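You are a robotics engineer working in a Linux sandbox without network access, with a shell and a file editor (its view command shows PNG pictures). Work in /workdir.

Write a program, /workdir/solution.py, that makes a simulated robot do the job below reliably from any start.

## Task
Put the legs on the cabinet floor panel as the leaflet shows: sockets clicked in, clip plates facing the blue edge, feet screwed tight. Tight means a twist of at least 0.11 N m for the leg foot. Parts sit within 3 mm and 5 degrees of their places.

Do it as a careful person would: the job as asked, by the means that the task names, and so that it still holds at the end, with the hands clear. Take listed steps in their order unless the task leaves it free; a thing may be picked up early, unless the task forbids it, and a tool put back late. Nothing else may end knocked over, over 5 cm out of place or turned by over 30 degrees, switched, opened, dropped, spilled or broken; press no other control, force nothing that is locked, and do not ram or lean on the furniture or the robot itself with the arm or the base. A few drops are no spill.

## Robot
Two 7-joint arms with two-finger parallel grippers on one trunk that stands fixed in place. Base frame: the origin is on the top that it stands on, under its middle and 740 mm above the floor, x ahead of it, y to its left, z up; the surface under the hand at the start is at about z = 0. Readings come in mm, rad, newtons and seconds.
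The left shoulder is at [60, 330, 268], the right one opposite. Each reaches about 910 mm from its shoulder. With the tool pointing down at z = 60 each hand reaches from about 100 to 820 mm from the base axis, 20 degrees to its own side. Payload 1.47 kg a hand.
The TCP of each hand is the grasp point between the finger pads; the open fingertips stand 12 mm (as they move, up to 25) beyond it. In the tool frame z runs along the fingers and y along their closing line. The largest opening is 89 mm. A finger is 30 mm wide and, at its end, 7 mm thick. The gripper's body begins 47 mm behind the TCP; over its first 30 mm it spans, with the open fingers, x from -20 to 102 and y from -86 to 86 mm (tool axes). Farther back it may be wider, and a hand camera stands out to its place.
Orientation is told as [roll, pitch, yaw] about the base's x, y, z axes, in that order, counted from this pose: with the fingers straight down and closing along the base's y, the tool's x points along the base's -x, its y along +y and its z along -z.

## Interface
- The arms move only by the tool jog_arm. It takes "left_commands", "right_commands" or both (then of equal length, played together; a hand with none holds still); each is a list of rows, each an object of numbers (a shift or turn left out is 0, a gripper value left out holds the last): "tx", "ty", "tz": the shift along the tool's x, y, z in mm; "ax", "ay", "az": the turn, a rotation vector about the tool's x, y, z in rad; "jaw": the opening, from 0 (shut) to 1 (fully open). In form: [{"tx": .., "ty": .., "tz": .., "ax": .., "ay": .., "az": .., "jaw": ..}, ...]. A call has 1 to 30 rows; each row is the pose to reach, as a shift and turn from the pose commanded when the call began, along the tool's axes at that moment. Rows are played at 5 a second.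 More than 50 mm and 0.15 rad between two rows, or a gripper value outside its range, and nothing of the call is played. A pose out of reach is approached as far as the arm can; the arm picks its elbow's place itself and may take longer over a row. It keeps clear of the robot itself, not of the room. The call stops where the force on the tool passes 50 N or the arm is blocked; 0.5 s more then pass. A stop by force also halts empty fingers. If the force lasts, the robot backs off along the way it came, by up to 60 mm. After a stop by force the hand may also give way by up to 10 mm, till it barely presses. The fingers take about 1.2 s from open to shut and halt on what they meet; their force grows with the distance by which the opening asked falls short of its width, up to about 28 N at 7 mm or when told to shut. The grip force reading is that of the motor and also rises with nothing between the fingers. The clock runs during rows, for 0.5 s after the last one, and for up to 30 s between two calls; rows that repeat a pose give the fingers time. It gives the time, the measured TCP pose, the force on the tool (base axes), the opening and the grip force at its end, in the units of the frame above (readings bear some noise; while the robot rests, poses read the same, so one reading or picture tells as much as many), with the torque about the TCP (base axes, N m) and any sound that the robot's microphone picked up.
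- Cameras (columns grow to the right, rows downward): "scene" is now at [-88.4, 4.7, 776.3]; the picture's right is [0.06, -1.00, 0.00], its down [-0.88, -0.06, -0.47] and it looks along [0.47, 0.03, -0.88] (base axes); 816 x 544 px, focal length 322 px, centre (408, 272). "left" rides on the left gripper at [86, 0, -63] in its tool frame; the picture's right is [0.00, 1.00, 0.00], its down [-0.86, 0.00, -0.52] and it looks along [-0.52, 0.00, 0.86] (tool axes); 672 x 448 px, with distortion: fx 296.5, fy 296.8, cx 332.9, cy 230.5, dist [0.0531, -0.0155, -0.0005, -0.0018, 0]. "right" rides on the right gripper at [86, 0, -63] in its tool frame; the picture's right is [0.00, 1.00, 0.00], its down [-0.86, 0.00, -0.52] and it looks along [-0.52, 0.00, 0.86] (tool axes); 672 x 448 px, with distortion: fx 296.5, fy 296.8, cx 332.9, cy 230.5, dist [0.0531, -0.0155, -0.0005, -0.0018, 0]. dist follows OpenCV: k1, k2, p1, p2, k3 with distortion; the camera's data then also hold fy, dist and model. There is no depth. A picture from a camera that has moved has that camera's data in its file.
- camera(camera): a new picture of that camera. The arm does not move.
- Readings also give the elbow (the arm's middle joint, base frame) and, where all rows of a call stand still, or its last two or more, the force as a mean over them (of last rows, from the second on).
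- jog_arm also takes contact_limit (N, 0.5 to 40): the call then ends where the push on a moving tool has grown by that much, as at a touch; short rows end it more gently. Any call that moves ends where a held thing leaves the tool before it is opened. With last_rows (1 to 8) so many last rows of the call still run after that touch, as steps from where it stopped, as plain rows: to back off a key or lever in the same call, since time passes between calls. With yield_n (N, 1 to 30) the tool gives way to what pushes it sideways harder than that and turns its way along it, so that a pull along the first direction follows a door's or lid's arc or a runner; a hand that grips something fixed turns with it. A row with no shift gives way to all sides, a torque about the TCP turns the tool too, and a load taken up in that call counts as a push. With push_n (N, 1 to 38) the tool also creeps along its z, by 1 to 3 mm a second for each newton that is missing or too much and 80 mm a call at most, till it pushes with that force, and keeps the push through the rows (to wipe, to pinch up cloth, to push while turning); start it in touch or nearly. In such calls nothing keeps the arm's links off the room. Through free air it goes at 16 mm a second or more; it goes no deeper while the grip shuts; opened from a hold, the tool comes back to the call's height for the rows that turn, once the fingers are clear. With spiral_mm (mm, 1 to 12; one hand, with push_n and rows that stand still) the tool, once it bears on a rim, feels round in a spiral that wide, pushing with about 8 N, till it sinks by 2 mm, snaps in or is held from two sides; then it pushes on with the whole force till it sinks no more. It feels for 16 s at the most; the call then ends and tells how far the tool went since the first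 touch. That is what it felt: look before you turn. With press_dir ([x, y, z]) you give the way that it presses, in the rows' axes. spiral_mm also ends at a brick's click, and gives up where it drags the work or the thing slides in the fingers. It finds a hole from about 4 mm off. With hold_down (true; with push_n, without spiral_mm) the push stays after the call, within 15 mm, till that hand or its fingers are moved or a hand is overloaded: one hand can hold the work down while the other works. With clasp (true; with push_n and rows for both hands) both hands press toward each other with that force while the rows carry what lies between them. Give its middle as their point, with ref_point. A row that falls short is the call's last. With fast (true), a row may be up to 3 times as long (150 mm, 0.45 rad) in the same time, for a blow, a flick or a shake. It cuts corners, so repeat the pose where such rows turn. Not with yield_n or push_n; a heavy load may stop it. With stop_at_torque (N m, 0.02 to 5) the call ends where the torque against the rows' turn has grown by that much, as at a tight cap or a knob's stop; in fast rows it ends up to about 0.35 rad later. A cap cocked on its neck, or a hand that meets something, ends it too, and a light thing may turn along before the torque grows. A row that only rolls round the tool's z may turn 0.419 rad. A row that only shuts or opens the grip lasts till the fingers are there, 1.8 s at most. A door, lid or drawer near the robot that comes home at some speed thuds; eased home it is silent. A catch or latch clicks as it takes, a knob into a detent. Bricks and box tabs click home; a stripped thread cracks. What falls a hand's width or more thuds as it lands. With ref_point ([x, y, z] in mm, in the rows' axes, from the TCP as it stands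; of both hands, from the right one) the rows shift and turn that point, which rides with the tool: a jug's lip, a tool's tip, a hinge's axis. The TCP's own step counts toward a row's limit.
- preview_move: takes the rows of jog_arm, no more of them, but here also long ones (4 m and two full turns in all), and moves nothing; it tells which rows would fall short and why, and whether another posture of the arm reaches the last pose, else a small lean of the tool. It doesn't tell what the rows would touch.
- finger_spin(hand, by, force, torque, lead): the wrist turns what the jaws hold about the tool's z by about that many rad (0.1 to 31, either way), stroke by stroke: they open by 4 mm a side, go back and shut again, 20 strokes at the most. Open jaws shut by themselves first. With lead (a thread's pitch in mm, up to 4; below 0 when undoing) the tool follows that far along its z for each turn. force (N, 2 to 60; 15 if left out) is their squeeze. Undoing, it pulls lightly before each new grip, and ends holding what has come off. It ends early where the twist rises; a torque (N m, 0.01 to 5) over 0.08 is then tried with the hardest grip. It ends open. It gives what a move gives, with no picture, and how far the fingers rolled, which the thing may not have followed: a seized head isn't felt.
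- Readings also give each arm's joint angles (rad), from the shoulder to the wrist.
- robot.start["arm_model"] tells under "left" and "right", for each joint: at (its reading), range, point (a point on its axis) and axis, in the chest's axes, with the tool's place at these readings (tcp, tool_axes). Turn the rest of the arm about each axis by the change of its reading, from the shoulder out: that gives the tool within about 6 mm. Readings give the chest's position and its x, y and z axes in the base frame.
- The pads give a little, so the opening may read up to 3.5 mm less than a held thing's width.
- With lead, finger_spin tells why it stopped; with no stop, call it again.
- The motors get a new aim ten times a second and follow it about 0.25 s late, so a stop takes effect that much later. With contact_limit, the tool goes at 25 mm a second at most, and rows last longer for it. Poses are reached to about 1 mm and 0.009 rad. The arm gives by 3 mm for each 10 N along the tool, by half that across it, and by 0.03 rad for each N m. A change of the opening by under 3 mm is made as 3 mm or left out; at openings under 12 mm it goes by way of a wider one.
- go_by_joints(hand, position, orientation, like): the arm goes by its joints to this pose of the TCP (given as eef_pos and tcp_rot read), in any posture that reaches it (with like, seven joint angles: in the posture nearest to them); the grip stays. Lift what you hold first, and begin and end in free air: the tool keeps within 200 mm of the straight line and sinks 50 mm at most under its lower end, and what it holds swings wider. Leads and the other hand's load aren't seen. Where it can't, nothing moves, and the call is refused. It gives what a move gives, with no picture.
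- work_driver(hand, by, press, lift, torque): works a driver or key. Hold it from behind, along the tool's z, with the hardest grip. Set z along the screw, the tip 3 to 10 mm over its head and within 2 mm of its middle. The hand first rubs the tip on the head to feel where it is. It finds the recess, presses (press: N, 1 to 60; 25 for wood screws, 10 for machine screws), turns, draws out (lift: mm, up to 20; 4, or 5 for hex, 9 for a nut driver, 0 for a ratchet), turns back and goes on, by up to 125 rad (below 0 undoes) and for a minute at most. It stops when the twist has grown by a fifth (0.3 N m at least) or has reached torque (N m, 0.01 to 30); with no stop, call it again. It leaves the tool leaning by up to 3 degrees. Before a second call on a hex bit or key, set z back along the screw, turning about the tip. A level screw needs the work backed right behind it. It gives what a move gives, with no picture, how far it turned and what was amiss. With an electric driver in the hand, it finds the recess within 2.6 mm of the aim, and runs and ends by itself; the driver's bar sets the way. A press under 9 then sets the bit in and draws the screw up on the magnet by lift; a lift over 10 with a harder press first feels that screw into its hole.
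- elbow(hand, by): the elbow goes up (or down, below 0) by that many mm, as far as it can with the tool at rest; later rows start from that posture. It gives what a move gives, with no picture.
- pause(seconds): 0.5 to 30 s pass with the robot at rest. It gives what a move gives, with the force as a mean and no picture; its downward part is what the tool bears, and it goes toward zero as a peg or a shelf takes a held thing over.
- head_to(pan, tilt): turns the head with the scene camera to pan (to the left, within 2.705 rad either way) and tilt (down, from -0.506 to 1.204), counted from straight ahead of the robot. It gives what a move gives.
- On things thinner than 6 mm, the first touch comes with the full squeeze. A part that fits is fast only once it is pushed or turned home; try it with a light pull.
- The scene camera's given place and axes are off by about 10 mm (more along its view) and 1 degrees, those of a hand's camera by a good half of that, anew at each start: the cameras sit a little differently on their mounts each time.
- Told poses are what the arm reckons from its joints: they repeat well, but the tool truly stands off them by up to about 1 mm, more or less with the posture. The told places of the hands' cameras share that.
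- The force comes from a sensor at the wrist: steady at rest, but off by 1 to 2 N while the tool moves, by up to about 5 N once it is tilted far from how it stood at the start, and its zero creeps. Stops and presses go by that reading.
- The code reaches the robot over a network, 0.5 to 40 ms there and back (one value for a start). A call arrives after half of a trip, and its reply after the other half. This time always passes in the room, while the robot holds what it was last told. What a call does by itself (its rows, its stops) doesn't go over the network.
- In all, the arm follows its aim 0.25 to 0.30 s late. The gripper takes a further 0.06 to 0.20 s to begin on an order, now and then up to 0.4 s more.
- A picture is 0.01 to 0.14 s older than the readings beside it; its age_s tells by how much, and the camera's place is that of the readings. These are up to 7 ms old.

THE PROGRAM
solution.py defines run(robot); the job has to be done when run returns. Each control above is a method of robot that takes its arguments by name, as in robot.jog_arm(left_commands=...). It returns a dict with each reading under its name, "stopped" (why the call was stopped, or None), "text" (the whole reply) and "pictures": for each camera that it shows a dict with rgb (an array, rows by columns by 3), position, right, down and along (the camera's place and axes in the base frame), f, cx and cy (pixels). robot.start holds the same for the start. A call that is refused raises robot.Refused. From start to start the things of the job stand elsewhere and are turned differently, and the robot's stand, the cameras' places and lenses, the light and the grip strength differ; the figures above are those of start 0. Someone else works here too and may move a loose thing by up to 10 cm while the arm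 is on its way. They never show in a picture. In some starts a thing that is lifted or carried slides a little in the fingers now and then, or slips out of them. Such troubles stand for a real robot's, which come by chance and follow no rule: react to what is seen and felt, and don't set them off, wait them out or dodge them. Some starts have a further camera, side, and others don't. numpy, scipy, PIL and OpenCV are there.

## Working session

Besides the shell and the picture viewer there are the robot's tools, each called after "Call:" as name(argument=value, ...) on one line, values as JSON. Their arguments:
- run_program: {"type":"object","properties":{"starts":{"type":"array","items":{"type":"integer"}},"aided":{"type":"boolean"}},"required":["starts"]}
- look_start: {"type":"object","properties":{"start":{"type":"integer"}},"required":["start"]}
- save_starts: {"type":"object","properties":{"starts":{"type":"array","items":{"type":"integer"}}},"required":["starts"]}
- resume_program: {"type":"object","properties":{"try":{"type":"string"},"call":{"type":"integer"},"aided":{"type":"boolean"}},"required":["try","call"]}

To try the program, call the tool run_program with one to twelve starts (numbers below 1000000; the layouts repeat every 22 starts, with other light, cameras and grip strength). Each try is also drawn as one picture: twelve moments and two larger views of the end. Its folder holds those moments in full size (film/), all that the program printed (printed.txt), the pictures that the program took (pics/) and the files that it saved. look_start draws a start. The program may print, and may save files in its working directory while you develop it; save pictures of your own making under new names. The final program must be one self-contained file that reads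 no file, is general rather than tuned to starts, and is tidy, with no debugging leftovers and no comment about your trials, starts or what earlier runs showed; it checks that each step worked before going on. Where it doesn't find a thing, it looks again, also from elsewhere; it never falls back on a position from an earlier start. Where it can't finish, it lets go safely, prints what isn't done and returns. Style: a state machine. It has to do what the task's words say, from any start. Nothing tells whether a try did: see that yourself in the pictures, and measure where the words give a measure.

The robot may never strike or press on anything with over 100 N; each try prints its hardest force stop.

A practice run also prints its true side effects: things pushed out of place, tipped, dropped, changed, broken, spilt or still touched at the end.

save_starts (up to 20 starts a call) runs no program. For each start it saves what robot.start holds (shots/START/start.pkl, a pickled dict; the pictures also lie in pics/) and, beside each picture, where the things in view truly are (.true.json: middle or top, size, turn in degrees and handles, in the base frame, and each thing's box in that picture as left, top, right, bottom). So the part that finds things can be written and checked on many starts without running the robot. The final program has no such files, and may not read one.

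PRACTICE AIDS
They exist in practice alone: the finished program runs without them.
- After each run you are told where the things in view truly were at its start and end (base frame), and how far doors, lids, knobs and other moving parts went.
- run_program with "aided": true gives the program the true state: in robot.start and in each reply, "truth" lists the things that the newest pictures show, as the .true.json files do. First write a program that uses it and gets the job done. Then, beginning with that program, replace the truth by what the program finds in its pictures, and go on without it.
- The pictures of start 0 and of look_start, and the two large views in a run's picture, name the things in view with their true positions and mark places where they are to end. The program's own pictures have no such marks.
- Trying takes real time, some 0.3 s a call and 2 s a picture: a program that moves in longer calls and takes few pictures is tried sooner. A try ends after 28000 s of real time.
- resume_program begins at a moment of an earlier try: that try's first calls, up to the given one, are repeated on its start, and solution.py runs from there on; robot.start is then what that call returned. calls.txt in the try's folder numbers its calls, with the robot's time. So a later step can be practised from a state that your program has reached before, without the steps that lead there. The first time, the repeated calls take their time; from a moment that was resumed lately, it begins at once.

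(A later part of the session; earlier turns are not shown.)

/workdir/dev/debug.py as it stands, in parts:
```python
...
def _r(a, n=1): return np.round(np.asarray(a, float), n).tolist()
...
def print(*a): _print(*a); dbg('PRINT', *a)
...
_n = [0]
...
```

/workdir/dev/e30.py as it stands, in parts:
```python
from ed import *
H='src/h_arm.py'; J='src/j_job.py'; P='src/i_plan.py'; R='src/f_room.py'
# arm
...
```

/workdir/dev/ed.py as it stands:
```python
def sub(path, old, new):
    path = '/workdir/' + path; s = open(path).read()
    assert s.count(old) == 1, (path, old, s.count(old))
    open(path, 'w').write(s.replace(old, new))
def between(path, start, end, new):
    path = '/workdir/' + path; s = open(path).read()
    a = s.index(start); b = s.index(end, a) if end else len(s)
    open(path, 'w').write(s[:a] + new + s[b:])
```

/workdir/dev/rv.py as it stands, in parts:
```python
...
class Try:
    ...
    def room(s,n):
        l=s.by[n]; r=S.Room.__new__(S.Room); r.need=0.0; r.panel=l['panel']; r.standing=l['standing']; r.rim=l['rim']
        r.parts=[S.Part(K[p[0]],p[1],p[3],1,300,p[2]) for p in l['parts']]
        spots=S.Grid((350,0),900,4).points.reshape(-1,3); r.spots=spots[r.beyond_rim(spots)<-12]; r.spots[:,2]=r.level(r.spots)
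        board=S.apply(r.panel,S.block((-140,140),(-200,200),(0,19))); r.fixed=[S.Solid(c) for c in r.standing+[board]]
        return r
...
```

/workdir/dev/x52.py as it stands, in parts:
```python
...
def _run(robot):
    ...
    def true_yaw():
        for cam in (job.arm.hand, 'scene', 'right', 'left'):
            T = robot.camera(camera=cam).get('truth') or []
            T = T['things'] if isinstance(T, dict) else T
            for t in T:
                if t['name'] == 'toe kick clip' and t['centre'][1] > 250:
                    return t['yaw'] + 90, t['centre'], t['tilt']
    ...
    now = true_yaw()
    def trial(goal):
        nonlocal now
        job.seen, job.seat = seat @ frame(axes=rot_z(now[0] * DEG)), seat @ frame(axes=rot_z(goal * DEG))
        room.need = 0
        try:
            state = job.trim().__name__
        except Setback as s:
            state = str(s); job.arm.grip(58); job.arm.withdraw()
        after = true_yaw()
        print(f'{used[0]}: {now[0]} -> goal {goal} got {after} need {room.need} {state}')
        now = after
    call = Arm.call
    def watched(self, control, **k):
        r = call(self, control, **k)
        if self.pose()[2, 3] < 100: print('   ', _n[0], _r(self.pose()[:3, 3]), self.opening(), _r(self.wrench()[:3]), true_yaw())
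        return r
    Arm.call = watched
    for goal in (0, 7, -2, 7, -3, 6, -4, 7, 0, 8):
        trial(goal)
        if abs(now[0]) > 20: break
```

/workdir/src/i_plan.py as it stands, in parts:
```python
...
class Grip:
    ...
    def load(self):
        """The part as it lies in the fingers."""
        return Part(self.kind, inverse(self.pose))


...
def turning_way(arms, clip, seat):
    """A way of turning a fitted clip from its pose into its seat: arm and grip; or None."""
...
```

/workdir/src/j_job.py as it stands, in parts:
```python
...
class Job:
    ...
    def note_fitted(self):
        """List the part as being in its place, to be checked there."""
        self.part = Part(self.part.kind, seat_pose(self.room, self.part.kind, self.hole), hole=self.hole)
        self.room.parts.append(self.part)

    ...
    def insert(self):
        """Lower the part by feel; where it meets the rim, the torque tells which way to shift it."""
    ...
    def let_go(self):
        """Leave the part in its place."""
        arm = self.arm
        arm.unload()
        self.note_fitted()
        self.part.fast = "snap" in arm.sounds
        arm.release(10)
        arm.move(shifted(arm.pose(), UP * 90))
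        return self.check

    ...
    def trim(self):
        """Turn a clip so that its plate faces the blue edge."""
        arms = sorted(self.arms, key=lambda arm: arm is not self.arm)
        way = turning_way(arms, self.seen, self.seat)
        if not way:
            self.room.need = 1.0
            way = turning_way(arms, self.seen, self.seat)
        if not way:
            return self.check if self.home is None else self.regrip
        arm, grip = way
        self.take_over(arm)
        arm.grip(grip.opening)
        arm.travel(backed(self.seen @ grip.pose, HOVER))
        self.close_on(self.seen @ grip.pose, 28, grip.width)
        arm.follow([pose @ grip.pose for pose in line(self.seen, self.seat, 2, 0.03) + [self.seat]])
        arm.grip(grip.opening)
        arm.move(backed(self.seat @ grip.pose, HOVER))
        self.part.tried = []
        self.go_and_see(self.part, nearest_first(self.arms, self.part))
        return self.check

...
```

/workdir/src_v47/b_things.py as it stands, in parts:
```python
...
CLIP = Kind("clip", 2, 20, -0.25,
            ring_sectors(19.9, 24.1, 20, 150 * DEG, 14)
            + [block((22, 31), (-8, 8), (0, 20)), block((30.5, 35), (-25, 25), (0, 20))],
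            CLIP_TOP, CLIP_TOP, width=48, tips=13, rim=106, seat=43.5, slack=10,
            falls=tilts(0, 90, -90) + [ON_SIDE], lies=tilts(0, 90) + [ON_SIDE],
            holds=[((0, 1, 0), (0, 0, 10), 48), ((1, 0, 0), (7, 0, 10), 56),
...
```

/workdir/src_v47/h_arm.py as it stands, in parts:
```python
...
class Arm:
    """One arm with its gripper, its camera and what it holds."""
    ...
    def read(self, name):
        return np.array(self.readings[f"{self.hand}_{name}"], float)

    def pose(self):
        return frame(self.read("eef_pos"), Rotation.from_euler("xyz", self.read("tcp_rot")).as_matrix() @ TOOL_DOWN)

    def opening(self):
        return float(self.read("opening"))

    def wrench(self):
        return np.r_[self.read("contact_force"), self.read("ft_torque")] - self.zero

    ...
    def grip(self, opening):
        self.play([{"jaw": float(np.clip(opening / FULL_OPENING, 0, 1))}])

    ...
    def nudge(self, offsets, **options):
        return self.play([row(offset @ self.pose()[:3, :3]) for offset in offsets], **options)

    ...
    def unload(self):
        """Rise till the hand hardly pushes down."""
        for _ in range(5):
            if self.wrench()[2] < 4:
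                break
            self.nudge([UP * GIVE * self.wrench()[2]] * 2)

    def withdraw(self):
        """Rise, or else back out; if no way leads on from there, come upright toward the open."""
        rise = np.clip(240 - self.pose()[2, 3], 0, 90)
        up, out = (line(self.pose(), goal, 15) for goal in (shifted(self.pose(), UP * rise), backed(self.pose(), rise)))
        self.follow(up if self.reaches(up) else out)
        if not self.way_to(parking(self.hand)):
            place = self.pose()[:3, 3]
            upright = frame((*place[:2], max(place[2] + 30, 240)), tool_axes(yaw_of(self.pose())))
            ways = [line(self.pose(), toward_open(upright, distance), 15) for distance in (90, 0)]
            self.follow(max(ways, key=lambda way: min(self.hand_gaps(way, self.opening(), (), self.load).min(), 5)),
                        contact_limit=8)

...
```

```bash
cd /workdir && python3 - <<'E'
import sys; sys.path.insert(0,'dev')
from ed import sub
sub('src/h_arm.py','''    def withdraw(self):''','''    def give_way(self):
        """Shift with whatever pushes the hand; a clip that is let go while it is pressed to its leg jumps round."""
        step = np.zeros(3)
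        for _ in range(5):
            self.nudge([step] * 3)
            step = np.sign(self.wrench()[:3]) * (np.abs(self.wrench()[:3]) > 0.9)
            if not step.any():
                break

    def withdraw(self):''')
sub('src/j_job.py','''        arms = sorted(self.arms, key=lambda arm: arm is not self.arm)
        way = turning_way(arms, self.seen, self.seat)
        if not way:
            self.room.need = 1.0
            way = turning_way(arms, self.seen, self.seat)
        if not way:
''','''        way = turning_way(sorted(self.arms, key=lambda arm: arm is not self.arm), self.seen, self.seat)
        if not way:
''')
sub('src/j_job.py','''+ [self.seat]])
        arm.grip(grip.opening)
''','''+ [self.seat]])
        arm.give_way()
        arm.grip(grip.opening)
''')
sub('src/j_job.py','''        arm.unload()
        self.note_fitted()
        self.part.fast = "snap" in arm.sounds
''','''        arm.unload()
        if arm.load.kind is CLIP:
            arm.give_way()
        self.note_fitted()
        self.part.fast = "snap" in arm.sounds
''')
s=open('dev/x52.py').read()
s=s.replace("if self.pose()[2, 3] < 100: print('   ', _n[0], _r(self.pose()[:3, 3]), self.opening(), _r(self.wrench()[:3]), true_yaw())","if self.pose()[2, 3] < 85 and self.opening() < 50: forces.append(_r(self.wrench()[:3]))")
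s=s.replace("    call = Arm.call\n","    call = Arm.call; forces = []\n").replace("        trial(goal)\n","        trial(goal); print('      ', forces); forces.clear()\n")
s=s.replace("(0, 7, -2, 7, -3, 6, -4, 7, 0, 8)","(0, 7, -2, 7, -3, 6, -4, 7, 0, 8, -6, 4, -1, 7, -9, 0, 12, 0, -12, 0, 7, -2, 7, 0)")
open('dev/x53.py','w').write(s)
E
awk 'length>120' src/*.py; dev/mk.sh x53.py
```

```text
(no output)
```

Call:
resume_program(try="050_start517", call=368, aided=true)

```text
start 517: the program ran to its end; ended at 674 s after 36 calls; force stops 0; side effects: none; picture: runs/054_start517/film.png
truly, at the start (base frame, mm): cabinet leg middle [383.0, 615.0, 52.0], turned 101.0 degrees; toe kick clip middle [165.0, 398.0, 10.0], turned 128.0 degrees; cabinet leg middle [324.0, -237.0, 52.0], turned -45.0 degrees; toe kick clip middle [55.0, -132.0, 10.0], turned 94.0 degrees; cabinet leg middle [182.0, 552.0, 52.0], turned 80.0 degrees; cabinet leg middle [53.0, -204.0, 52.0], turned -85.0 degrees; leg socket middle [292.0, 568.0, 18.0], turned -23.0 degrees; leg foot middle [53.0, 228.0, 19.0], turned -119.0 degrees; leg socket middle [231.0, -320.0, 18.0], turned -106.0 degrees; leg foot middle [144.0, -68.0, 19.0], turned -55.0 degrees; leg socket middle [540.0, 462.0, 18.0], turned -110.0 degrees; leg foot middle [72.0, 432.0, 19.0], turned 33.0 degrees; leg socket middle [240.0, -168.0, 18.0], turned -82.0 degrees; leg foot middle [411.0, -185.0, 19.0], turned -70.0 degrees; leaflet middle [525.0, 131.0, 133.0], turned -93.0 degrees
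truly, at the end (base frame, mm): cabinet leg middle [345.0, 30.0, 78.0], turned 160.0 degrees; toe kick clip middle [172.0, 304.0, 53.0], turned -33.0 degrees; cabinet leg middle [175.0, 30.0, 78.0], turned 97.0 degrees; toe kick clip middle [168.0, 30.0, 53.0], turned -88.0 degrees; cabinet leg middle [345.0, 310.0, 78.0], turned -113.0 degrees; cabinet leg middle [175.0, 310.0, 78.0], turned 166.0 degrees; leg socket middle [345.0, 310.0, 26.0], turned 157.0 degrees; leg foot middle [53.0, 228.0, 19.0], turned -119.0 degrees; leg socket middle [175.0, 310.0, 26.0], turned -104.0 degrees; leg foot middle [144.0, -68.0, 19.0], turned -55.0 degrees; leg socket middle [345.0, 30.0, 26.0], turned -111.0 degrees; leg foot middle [72.0, 432.0, 19.0], turned 33.0 degrees; leg socket middle [175.0, 30.0, 26.0], turned -82.0 degrees; leg foot middle [411.0, -185.0, 19.0], turned -70.0 degrees; leaflet middle [525.0, 131.0, 133.0], turned -93.0 degrees
left w48 l30 c74: -4.0 -> goal 0 got (0.0, [169.0, 310.0, 53.0], 0) need 0 check
       [[0.0, -0.2, -0.4], [0.3, 0.0, 2.7], [0.2, -0.1, 2.8], [-0.2, 0.0, -0.1]]
right w48 l-40 c74: 0.0 -> goal 7 got (57.0, [172.0, 304.0, 53.0], 0) need 0 check
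       [[-0.2, -1.1, 2.8], [1.4, -0.8, 2.9], [1.4, -0.8, 2.8], [0.6, -2.7, 2.0], [0.3, -0.1, -1.7], [0.9, -0.5, 1.7], [0.0, 0.2, -1.2]]
```

```bash
cd /workdir && cp solution_final_v47.py.txt solution.py && md5sum solution.py
```

```text
6d118790589bf896873b68b7b32a1242  solution.py
```

```bash
cd /workdir && md5sum solution.py solution_final_v47.py.txt && wc -l solution.py && awk 'length>120' solution.py | wc -l && diff -r src src_v47 | head -200
```

```text
6d118790589bf896873b68b7b32a1242  solution.py
6d118790589bf896873b68b7b32a1242  solution_final_v47.py.txt
2298 solution.py
0
diff -r src/h_arm.py src_v47/h_arm.py
211,219d210
<     def give_way(self):
<         """Shift with whatever pushes the hand; a clip that is let go while it is pressed to its leg jumps round."""
<         step = np.zeros(3)
<         for _ in range(5):
<             self.nudge([step] * 3)
<             step = np.sign(self.wrench()[:3]) * (np.abs(self.wrench()[:3]) > 0.9)
<             if not step.any():
<                 break
< 
diff -r src/i_plan.py src_v47/i_plan.py
233c233
<     """Grips for turning a fitted clip: on both ends of its plate, on one end from the side, or across its ring."""
---
>     """Grips for turning a fitted clip: on both ends of its plate from the front, or on one end from the side."""
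238,242c238,240
<     on_plate = [Grip(CLIP, backed(frame(place, axes), finger_reach(width)), width, lean, opening=width + slack)
<                 for place, side, lean, width, slack in tips
<                 for axes in (tool_axes(side, lean), tool_axes(side + np.pi, -lean))]
<     on_ring = grips_across(CLIP, np.array([30, 40, -30, -40]) * DEG)
<     return on_plate + [replace(grip, opening=CLIP.width + 10) for grip in on_ring if grip.pose[0, 2] > 0]
---
>     return [Grip(CLIP, backed(frame(place, axes), finger_reach(width)), width, lean, opening=width + slack)
>             for place, side, lean, width, slack in tips
>             for axes in (tool_axes(side, lean), tool_axes(side + np.pi, -lean))]
diff -r src/j_job.py src_v47/j_job.py
427,428d426
<         if arm.load.kind is CLIP:
<             arm.give_way()
480c478,482
<         way = turning_way(sorted(self.arms, key=lambda arm: arm is not self.arm), self.seen, self.seat)
---
>         arms = sorted(self.arms, key=lambda arm: arm is not self.arm)
>         way = turning_way(arms, self.seen, self.seat)
>         if not way:
>             self.room.need = 1.0
>             way = turning_way(arms, self.seen, self.seat)
489d490
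<         arm.give_way()
509c510
<         self.counts["aim"] = self.counts["trim"] = 0
---
>         self.counts["aim"] = 0
531c532
<             return self.trim if self.allows("trim") else self.regrip
---
>             return self.trim if self.allows("trim") else self.finish
```

```bash
cd /workdir && grep -n -i -E "open\(|pickle|imwrite|\.save\(|truth|debug|start ?[0-9]+|trial|earlier run|TODO|XXX" solution.py | head -30; python3 -c "import ast,sys; ast.parse(open('solution.py').read()); print('syntax ok')"; python3 -m pyflakes solution.py 2>/dev/null | head
```

```text
1065:def toward_open(pose, distance):
1251:            ways = [line(self.pose(), toward_open(upright, distance), 15) for distance in (90, 0)]
1292:            stop = toward_open(shifted(pose, UP * up), out)
syntax ok
```

```bash
cd /workdir && sed -n 415,560p src/j_job.py && sed -n 195,235p src/h_arm.py && sed -n 228,275p src/i_plan.py && cat dev/ed.py build.sh
```

```text
                arm.nudge([0.1 * arm.wrench()[:3] * (1, 1, 0)])
                arm.play([row((0, 0, 0))] * 8, push_n=push, press_dir=(-UP @ arm.pose()[:3, :3]).tolist())
        if "snap" not in arm.sounds:
            arm.nudge([-UP, -2 * UP, -2 * UP])
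        if "snap" not in arm.sounds:
            raise Setback("the socket did not click")
        return self.let_go

    def let_go(self):
        """Leave the part in its place."""
        arm = self.arm
        arm.unload()
        if arm.load.kind is CLIP:
            arm.give_way()
        self.note_fitted()
        self.part.fast = "snap" in arm.sounds
        arm.release(10)
        arm.move(shifted(arm.pose(), UP * 90))
        return self.check

    def start_thread(self):
        """Leave the foot resting on its thread."""
        arm = self.arm
        arm.unload()
        self.note_fitted()
        self.seen = shifted(self.seat, UP * (arm.pose()[2, 3] - self.home[2, 3]))
        arm.release()
        return self.screw

    def screw(self):
        """Turn the foot down its thread, stroke by stroke and slowly at the end, till it is tight."""
        arm, foot = self.arm, self.part
        axis, opening, held = self.seat[:3, 3], FOOT.width + 12, (inverse(self.home) @ self.seat)[:3, 3]
        height = self.seen[2, 3] - axis[2]

        def turned(angle, rise):
            return frame(axis + UP * max(rise, 0), rot_z(angle)) @ frame(-axis) @ self.home

        def angle_now():
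            return yaw_of(arm.pose() @ inverse(self.home))

        first, last = stroke_range(arm, turned, opening, self.hole)
        arm.move(turned(0, height))
        for _ in range(int(12 * np.pi / max(first - last, 0.5))):
            if arm.follow([turned(angle, height) for angle in (*np.arange(angle_now(), first, STROKE_STEP), first)]):
                raise Setback("the hand met something in turning back")
            arm.align(held, axis)
            arm.tare()
            arm.grip(0)
            if arm.opening() < FOOT.width - 5:
                raise Setback("the fingers did not close on the foot")
            start = angle_now()
            stroke = np.arange(start, last, -STROKE_STEP if height > 3 else -STROKE_STEP / 5)
            arm.wind([turned(angle, height - (start - angle) * THREAD_LEAD) for angle in stroke], held, STROKE_TWIST)
            height -= (start - angle_now()) * THREAD_LEAD
            twist = arm.twist(held)
            arm.grip(opening)
            foot.fast = twist - arm.twist(held) > TIGHT
            if foot.fast:
                break
        arm.move(shifted(arm.pose(), UP * 90))
        return self.check

    def trim(self):
        """Turn a clip so that its plate faces the blue edge."""
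        way = turning_way(sorted(self.arms, key=lambda arm: arm is not self.arm), self.seen, self.seat)
        if not way:
            return self.check if self.home is None else self.regrip
        arm, grip = way
        self.take_over(arm)
        arm.grip(grip.opening)
        arm.travel(backed(self.seen @ grip.pose, HOVER))
        self.close_on(self.seen @ grip.pose, 28, grip.width)
        arm.follow([pose @ grip.pose for pose in line(self.seen, self.seat, 2, 0.03) + [self.seat]])
        arm.give_way()
        arm.grip(grip.opening)
        arm.move(backed(self.seat @ grip.pose, HOVER))
        self.part.tried = []
        self.go_and_see(self.part, nearest_first(self.arms, self.part))
        return self.check

    def regrip(self):
        """Take hold again of a part that has not gone home."""
        if self.home is None or not self.allows("regrip"):
            return self.finish
        arm, kind = self.arm, self.part.kind
        pose = shifted(self.home, UP * (self.seen[2, 3] - self.seat[2, 3]))
        arm.grip(kind.width + 12)
        arm.travel(shifted(pose, UP * 70))
        if kind is FOOT:
            return self.screw
        self.close_on(pose, 60, kind.width)
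        self.take_load(self.seen)
        arm.move(shifted(arm.pose(), UP * (kind.rim - kind.seat + 40)), 10)
        self.counts["aim"] = self.counts["trim"] = 0
        return self.aim

    def check(self):
        """See whether the part sits in its place."""
        part, view = self.part, self.arm.look()
        motion = self.measure_place(view)
        fit = self.measure_fitted(view, motion, part)
        self.seen, seat = fit.pose, motion @ part.pose
        if fit.score < (0.3 if part.kind is CLIP else 0.45):
            part.tried = part.tried or [view.tool]
            if len(part.tried) < 3 and self.go_and_see(part, [self.arm]):
                return self.check
            if part is not self.room.stack(part.hole)[-1]:
                return self.finish
            self.room.parts.remove(part)
            self.home = None
            return self.search
        if self.seen[2, 3] > seat[2, 3] + SEATED or part.kind in (SOCKET, FOOT) and not part.fast:
            return self.regrip
        if part.kind is CLIP and abs(yaw_of(inverse(seat) @ self.seen)) > (2 + 0.8 * self.counts["trim"]) * DEG:
            self.seat = seat
            return self.trim if self.allows("trim") else self.regrip
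        if part.kind is SOCKET:
            part.pose = frame(part.pose[:3, 3], rot_z(yaw_of(self.seen)))
        part.done, self.home, self.rests = True, None, []
        self.counts["search"] = self.counts["inspect"] = 0
        return self.choose

    def review(self):
        """Look at a clip once more at the end, as tightening the foot may have turned its leg."""
        self.hole = self.counts["review"] - 1
        self.part = self.room.fitted(CLIP, self.hole)
        self.part.tried, self.counts["trim"] = [], 1
        if not self.go_and_see(self.part, nearest_first(self.arms, self.part)):
            return self.choose
        self.part.done = False
        return self.check

    # States: setbacks and the end

    def recover(self):
        """Get the hand clear and find out how things stand."""
        arm = self.arm
        if arm is None:
            return self.survey
        lost = arm.load is not None and not arm.holds()
        if lost:
            arm.load = None
            if self.home is not None and flat_distance(arm.pose()[:3, 3], self.home[:3, 3]) < 50:
                self.note_fitted()
        arm.unload()
        """Turn through the poses; once that goes heavily, go on in small steps till the twist has this size."""
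        for first in range(0, len(poses), ROWS_PER_CALL):
            stopped = self.follow(poses[first:first + ROWS_PER_CALL], stop_at_torque=torque)
            if stopped or self.twist(point) > torque / 2:
                for _ in range(24):
                    if self.twist(point) < torque:
                        self.play([row((0, 0, 0), -0.5 * DEG * UP @ self.pose()[:3, :3])] * 2, ref_point=point.tolist())
                break

    def unload(self):
        """Rise till the hand hardly pushes down."""
        for _ in range(5):
            if self.wrench()[2] < 4:
                break
            self.nudge([UP * GIVE * self.wrench()[2]] * 2)

    def give_way(self):
        """Shift with whatever pushes the hand; a clip that is let go while it is pressed to its leg jumps round."""
        step = np.zeros(3)
        for _ in range(5):
            self.nudge([step] * 3)
            step = np.sign(self.wrench()[:3]) * (np.abs(self.wrench()[:3]) > 0.9)
            if not step.any():
                break

    def withdraw(self):
        """Rise, or else back out; if no way leads on from there, come upright toward the open."""
        rise = np.clip(240 - self.pose()[2, 3], 0, 90)
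        up, out = (line(self.pose(), goal, 15) for goal in (shifted(self.pose(), UP * rise), backed(self.pose(), rise)))
        self.follow(up if self.reaches(up) else out)
        if not self.way_to(parking(self.hand)):
            place = self.pose()[:3, 3]
            upright = frame((*place[:2], max(place[2] + 30, 240)), tool_axes(yaw_of(self.pose())))
            ways = [line(self.pose(), toward_open(upright, distance), 15) for distance in (90, 0)]
            self.follow(max(ways, key=lambda way: min(self.hand_gaps(way, self.opening(), (), self.load).min(), 5)),
                        contact_limit=8)

    # Planning

    def hand_gaps(self, poses, opening, skip=(), load=None, flying=False):
        """For each pose, the room around the gripper and its load."""
    first = min(first, max(90 * DEG, last + 180 * DEG))
    return first, max(last, first - 180 * DEG)


def turning_grips():
    """Grips for turning a fitted clip: on both ends of its plate, on one end from the side, or across its ring."""
    tips = [((42 - 15 * lean, 0, 6 + 15 * np.sin(lean)), 0, lean, PLATE_WIDTH, 14)
            for lean in np.arange(0, 41, 10) * DEG]
    tips += [((32.7, end * (17 + 15 * np.cos(lean)), 15 - 15 * np.sin(lean)), end * QUARTER, lean, PLATE_THICKNESS, 10)
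             for lean in np.array([40, 35, 45, 30, 50]) * DEG for end in (1, -1)]
    on_plate = [Grip(CLIP, backed(frame(place, axes), finger_reach(width)), width, lean, opening=width + slack)
                for place, side, lean, width, slack in tips
                for axes in (tool_axes(side, lean), tool_axes(side + np.pi, -lean))]
    on_ring = grips_across(CLIP, np.array([30, 40, -30, -40]) * DEG)
    return on_plate + [replace(grip, opening=CLIP.width + 10) for grip in on_ring if grip.pose[0, 2] > 0]


def turning_way(arms, clip, seat):
    """A way of turning a fitted clip from its pose into its seat: arm and grip; or None."""
    for grip in turning_grips():
        stops = [backed(clip @ grip.pose, HOVER), clip @ grip.pose, seat @ grip.pose, backed(seat @ grip.pose, HOVER)]
        for arm in arms:
            clips = [part for part in arm.room.parts if part.kind is CLIP]
            if (arm.gaps(way_through(stops), grip.opening, clips).min() > 1
                    and arm.route(parking(arm.hand), stops[0], grip.opening)):
                return arm, grip
    return None


def laid_axes(load, width, lie):
    """The load's axes when it is laid down in this way, or None if the hand would be in the way."""
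    options = lie @ SPINS[:1 if load.kind is CLIP else None]
    ups = options[:, 2] @ load.pose[:3, :3].T
    axes = options[np.argmin(ups[:, 2] + np.abs(ups[:, 1]))]
    home = load.kind.resting(axes, np.zeros(3)) @ inverse(load.pose)
    spheres = placed(home, hand_balls(width + 16))
    return axes if home[2, 2] < -0.4 and (spheres[:, 2] - spheres[:, 3]).min() > 2.5 else None


def free_rests(arm, load, width, lie):
    """Poses, on the panel or beside it, in which the arm can lay its load down in this way."""
    room, kind, axes = arm.room, load.kind, laid_axes(load, width, lie)
    space = 50 if stands(lie) else 70
    spots = apply(room.panel, RESTS)
    if lie[2, 2] < 0.9:
        # A part that is still to be righted needs room for a leaning hand.
        spots = sorted(spots, key=lambda spot: -room.gaps(spot + circle(110, 110, 12)).mean())
    for spot in spots if axes is not None else ():
def sub(path, old, new):
    path = '/workdir/' + path; s = open(path).read()
    assert s.count(old) == 1, (path, old, s.count(old))
    open(path, 'w').write(s.replace(old, new))
def between(path, start, end, new):
    path = '/workdir/' + path; s = open(path).read()
    a = s.index(start); b = s.index(end, a) if end else len(s)
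    open(path, 'w').write(s[:a] + new + s[b:])
#!/bin/sh
cd /workdir; cat src/*.py > solution.py; [ "$1" = final ] || cat dev/debug.py >> solution.py; python3 -m py_compile solution.py && wc -l solution.py
```

```bash
cd /workdir && python3 - <<'EOF'
import sys; sys.path.insert(0,'dev')
from ed import *
between('src/h_arm.py', '    def give_way(self):', '    def withdraw(self):', '')
sub('src/j_job.py', '''        if arm.load.kind is CLIP:
            arm.give_way()
''', '')
sub('src/j_job.py', '        arm.give_way()\n', '')
EOF
diff -r src src_v47; awk 'length>120' src/*.py | wc -l; ./build.sh final; grep -n "give_way\|room.need\|self.need\|^from\|^import" solution.py; rm -rf src_v48; cp -r src src_v48; cp solution.py solution_final_v48.py.txt; md5sum solution.py
```

```text
diff -r src/i_plan.py src_v47/i_plan.py
233c233
<     """Grips for turning a fitted clip: on both ends of its plate, on one end from the side, or across its ring."""
---
>     """Grips for turning a fitted clip: on both ends of its plate from the front, or on one end from the side."""
238,242c238,240
<     on_plate = [Grip(CLIP, backed(frame(place, axes), finger_reach(width)), width, lean, opening=width + slack)
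<                 for place, side, lean, width, slack in tips
<                 for axes in (tool_axes(side, lean), tool_axes(side + np.pi, -lean))]
<     on_ring = grips_across(CLIP, np.array([30, 40, -30, -40]) * DEG)
<     return on_plate + [replace(grip, opening=CLIP.width + 10) for grip in on_ring if grip.pose[0, 2] > 0]
---
>     return [Grip(CLIP, backed(frame(place, axes), finger_reach(width)), width, lean, opening=width + slack)
>             for place, side, lean, width, slack in tips
>             for axes in (tool_axes(side, lean), tool_axes(side + np.pi, -lean))]
diff -r src/j_job.py src_v47/j_job.py
478c478,482
<         way = turning_way(sorted(self.arms, key=lambda arm: arm is not self.arm), self.seen, self.seat)
---
>         arms = sorted(self.arms, key=lambda arm: arm is not self.arm)
>         way = turning_way(arms, self.seen, self.seat)
>         if not way:
>             self.room.need = 1.0
>             way = turning_way(arms, self.seen, self.seat)
506c510
<         self.counts["aim"] = self.counts["trim"] = 0
---
>         self.counts["aim"] = 0
528c532
<             return self.trim if self.allows("trim") else self.regrip
---
>             return self.trim if self.allows("trim") else self.finish
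0
2296 solution.py
8:from collections import Counter
9:from contextlib import suppress
10:from dataclasses import dataclass, field, replace
11:from functools import cache
12:from itertools import compress, islice
14:import cv2
15:import numpy as np
16:from scipy.ndimage import map_coordinates
17:from scipy.optimize import least_squares
18:from scipy.spatial import ConvexHull
19:from scipy.spatial.transform import Rotation
799:        self.need = 0.0    # rises to 1 where no way is found; less room and less likeness are then asked for
829:        overhang = BESIDE_TABLE * (1 if flying else 1 + 3 * self.need)
1276:        slack = ROBOT_SLACK * (1 - self.room.need)
1453:    least = np.clip(arm.room.gaps(corners + UP * 25, touching).min() - 1, -2 - 10 * arm.room.need, least)
1945:        if fits and fits[0].score > 0.44 - 0.21 * room.need:
1958:        self.room.need = ramp(self.counts["search"], 1, 4)
dd10b7f1cf5e64503db8fbd21ef1e9f4  solution.py
```

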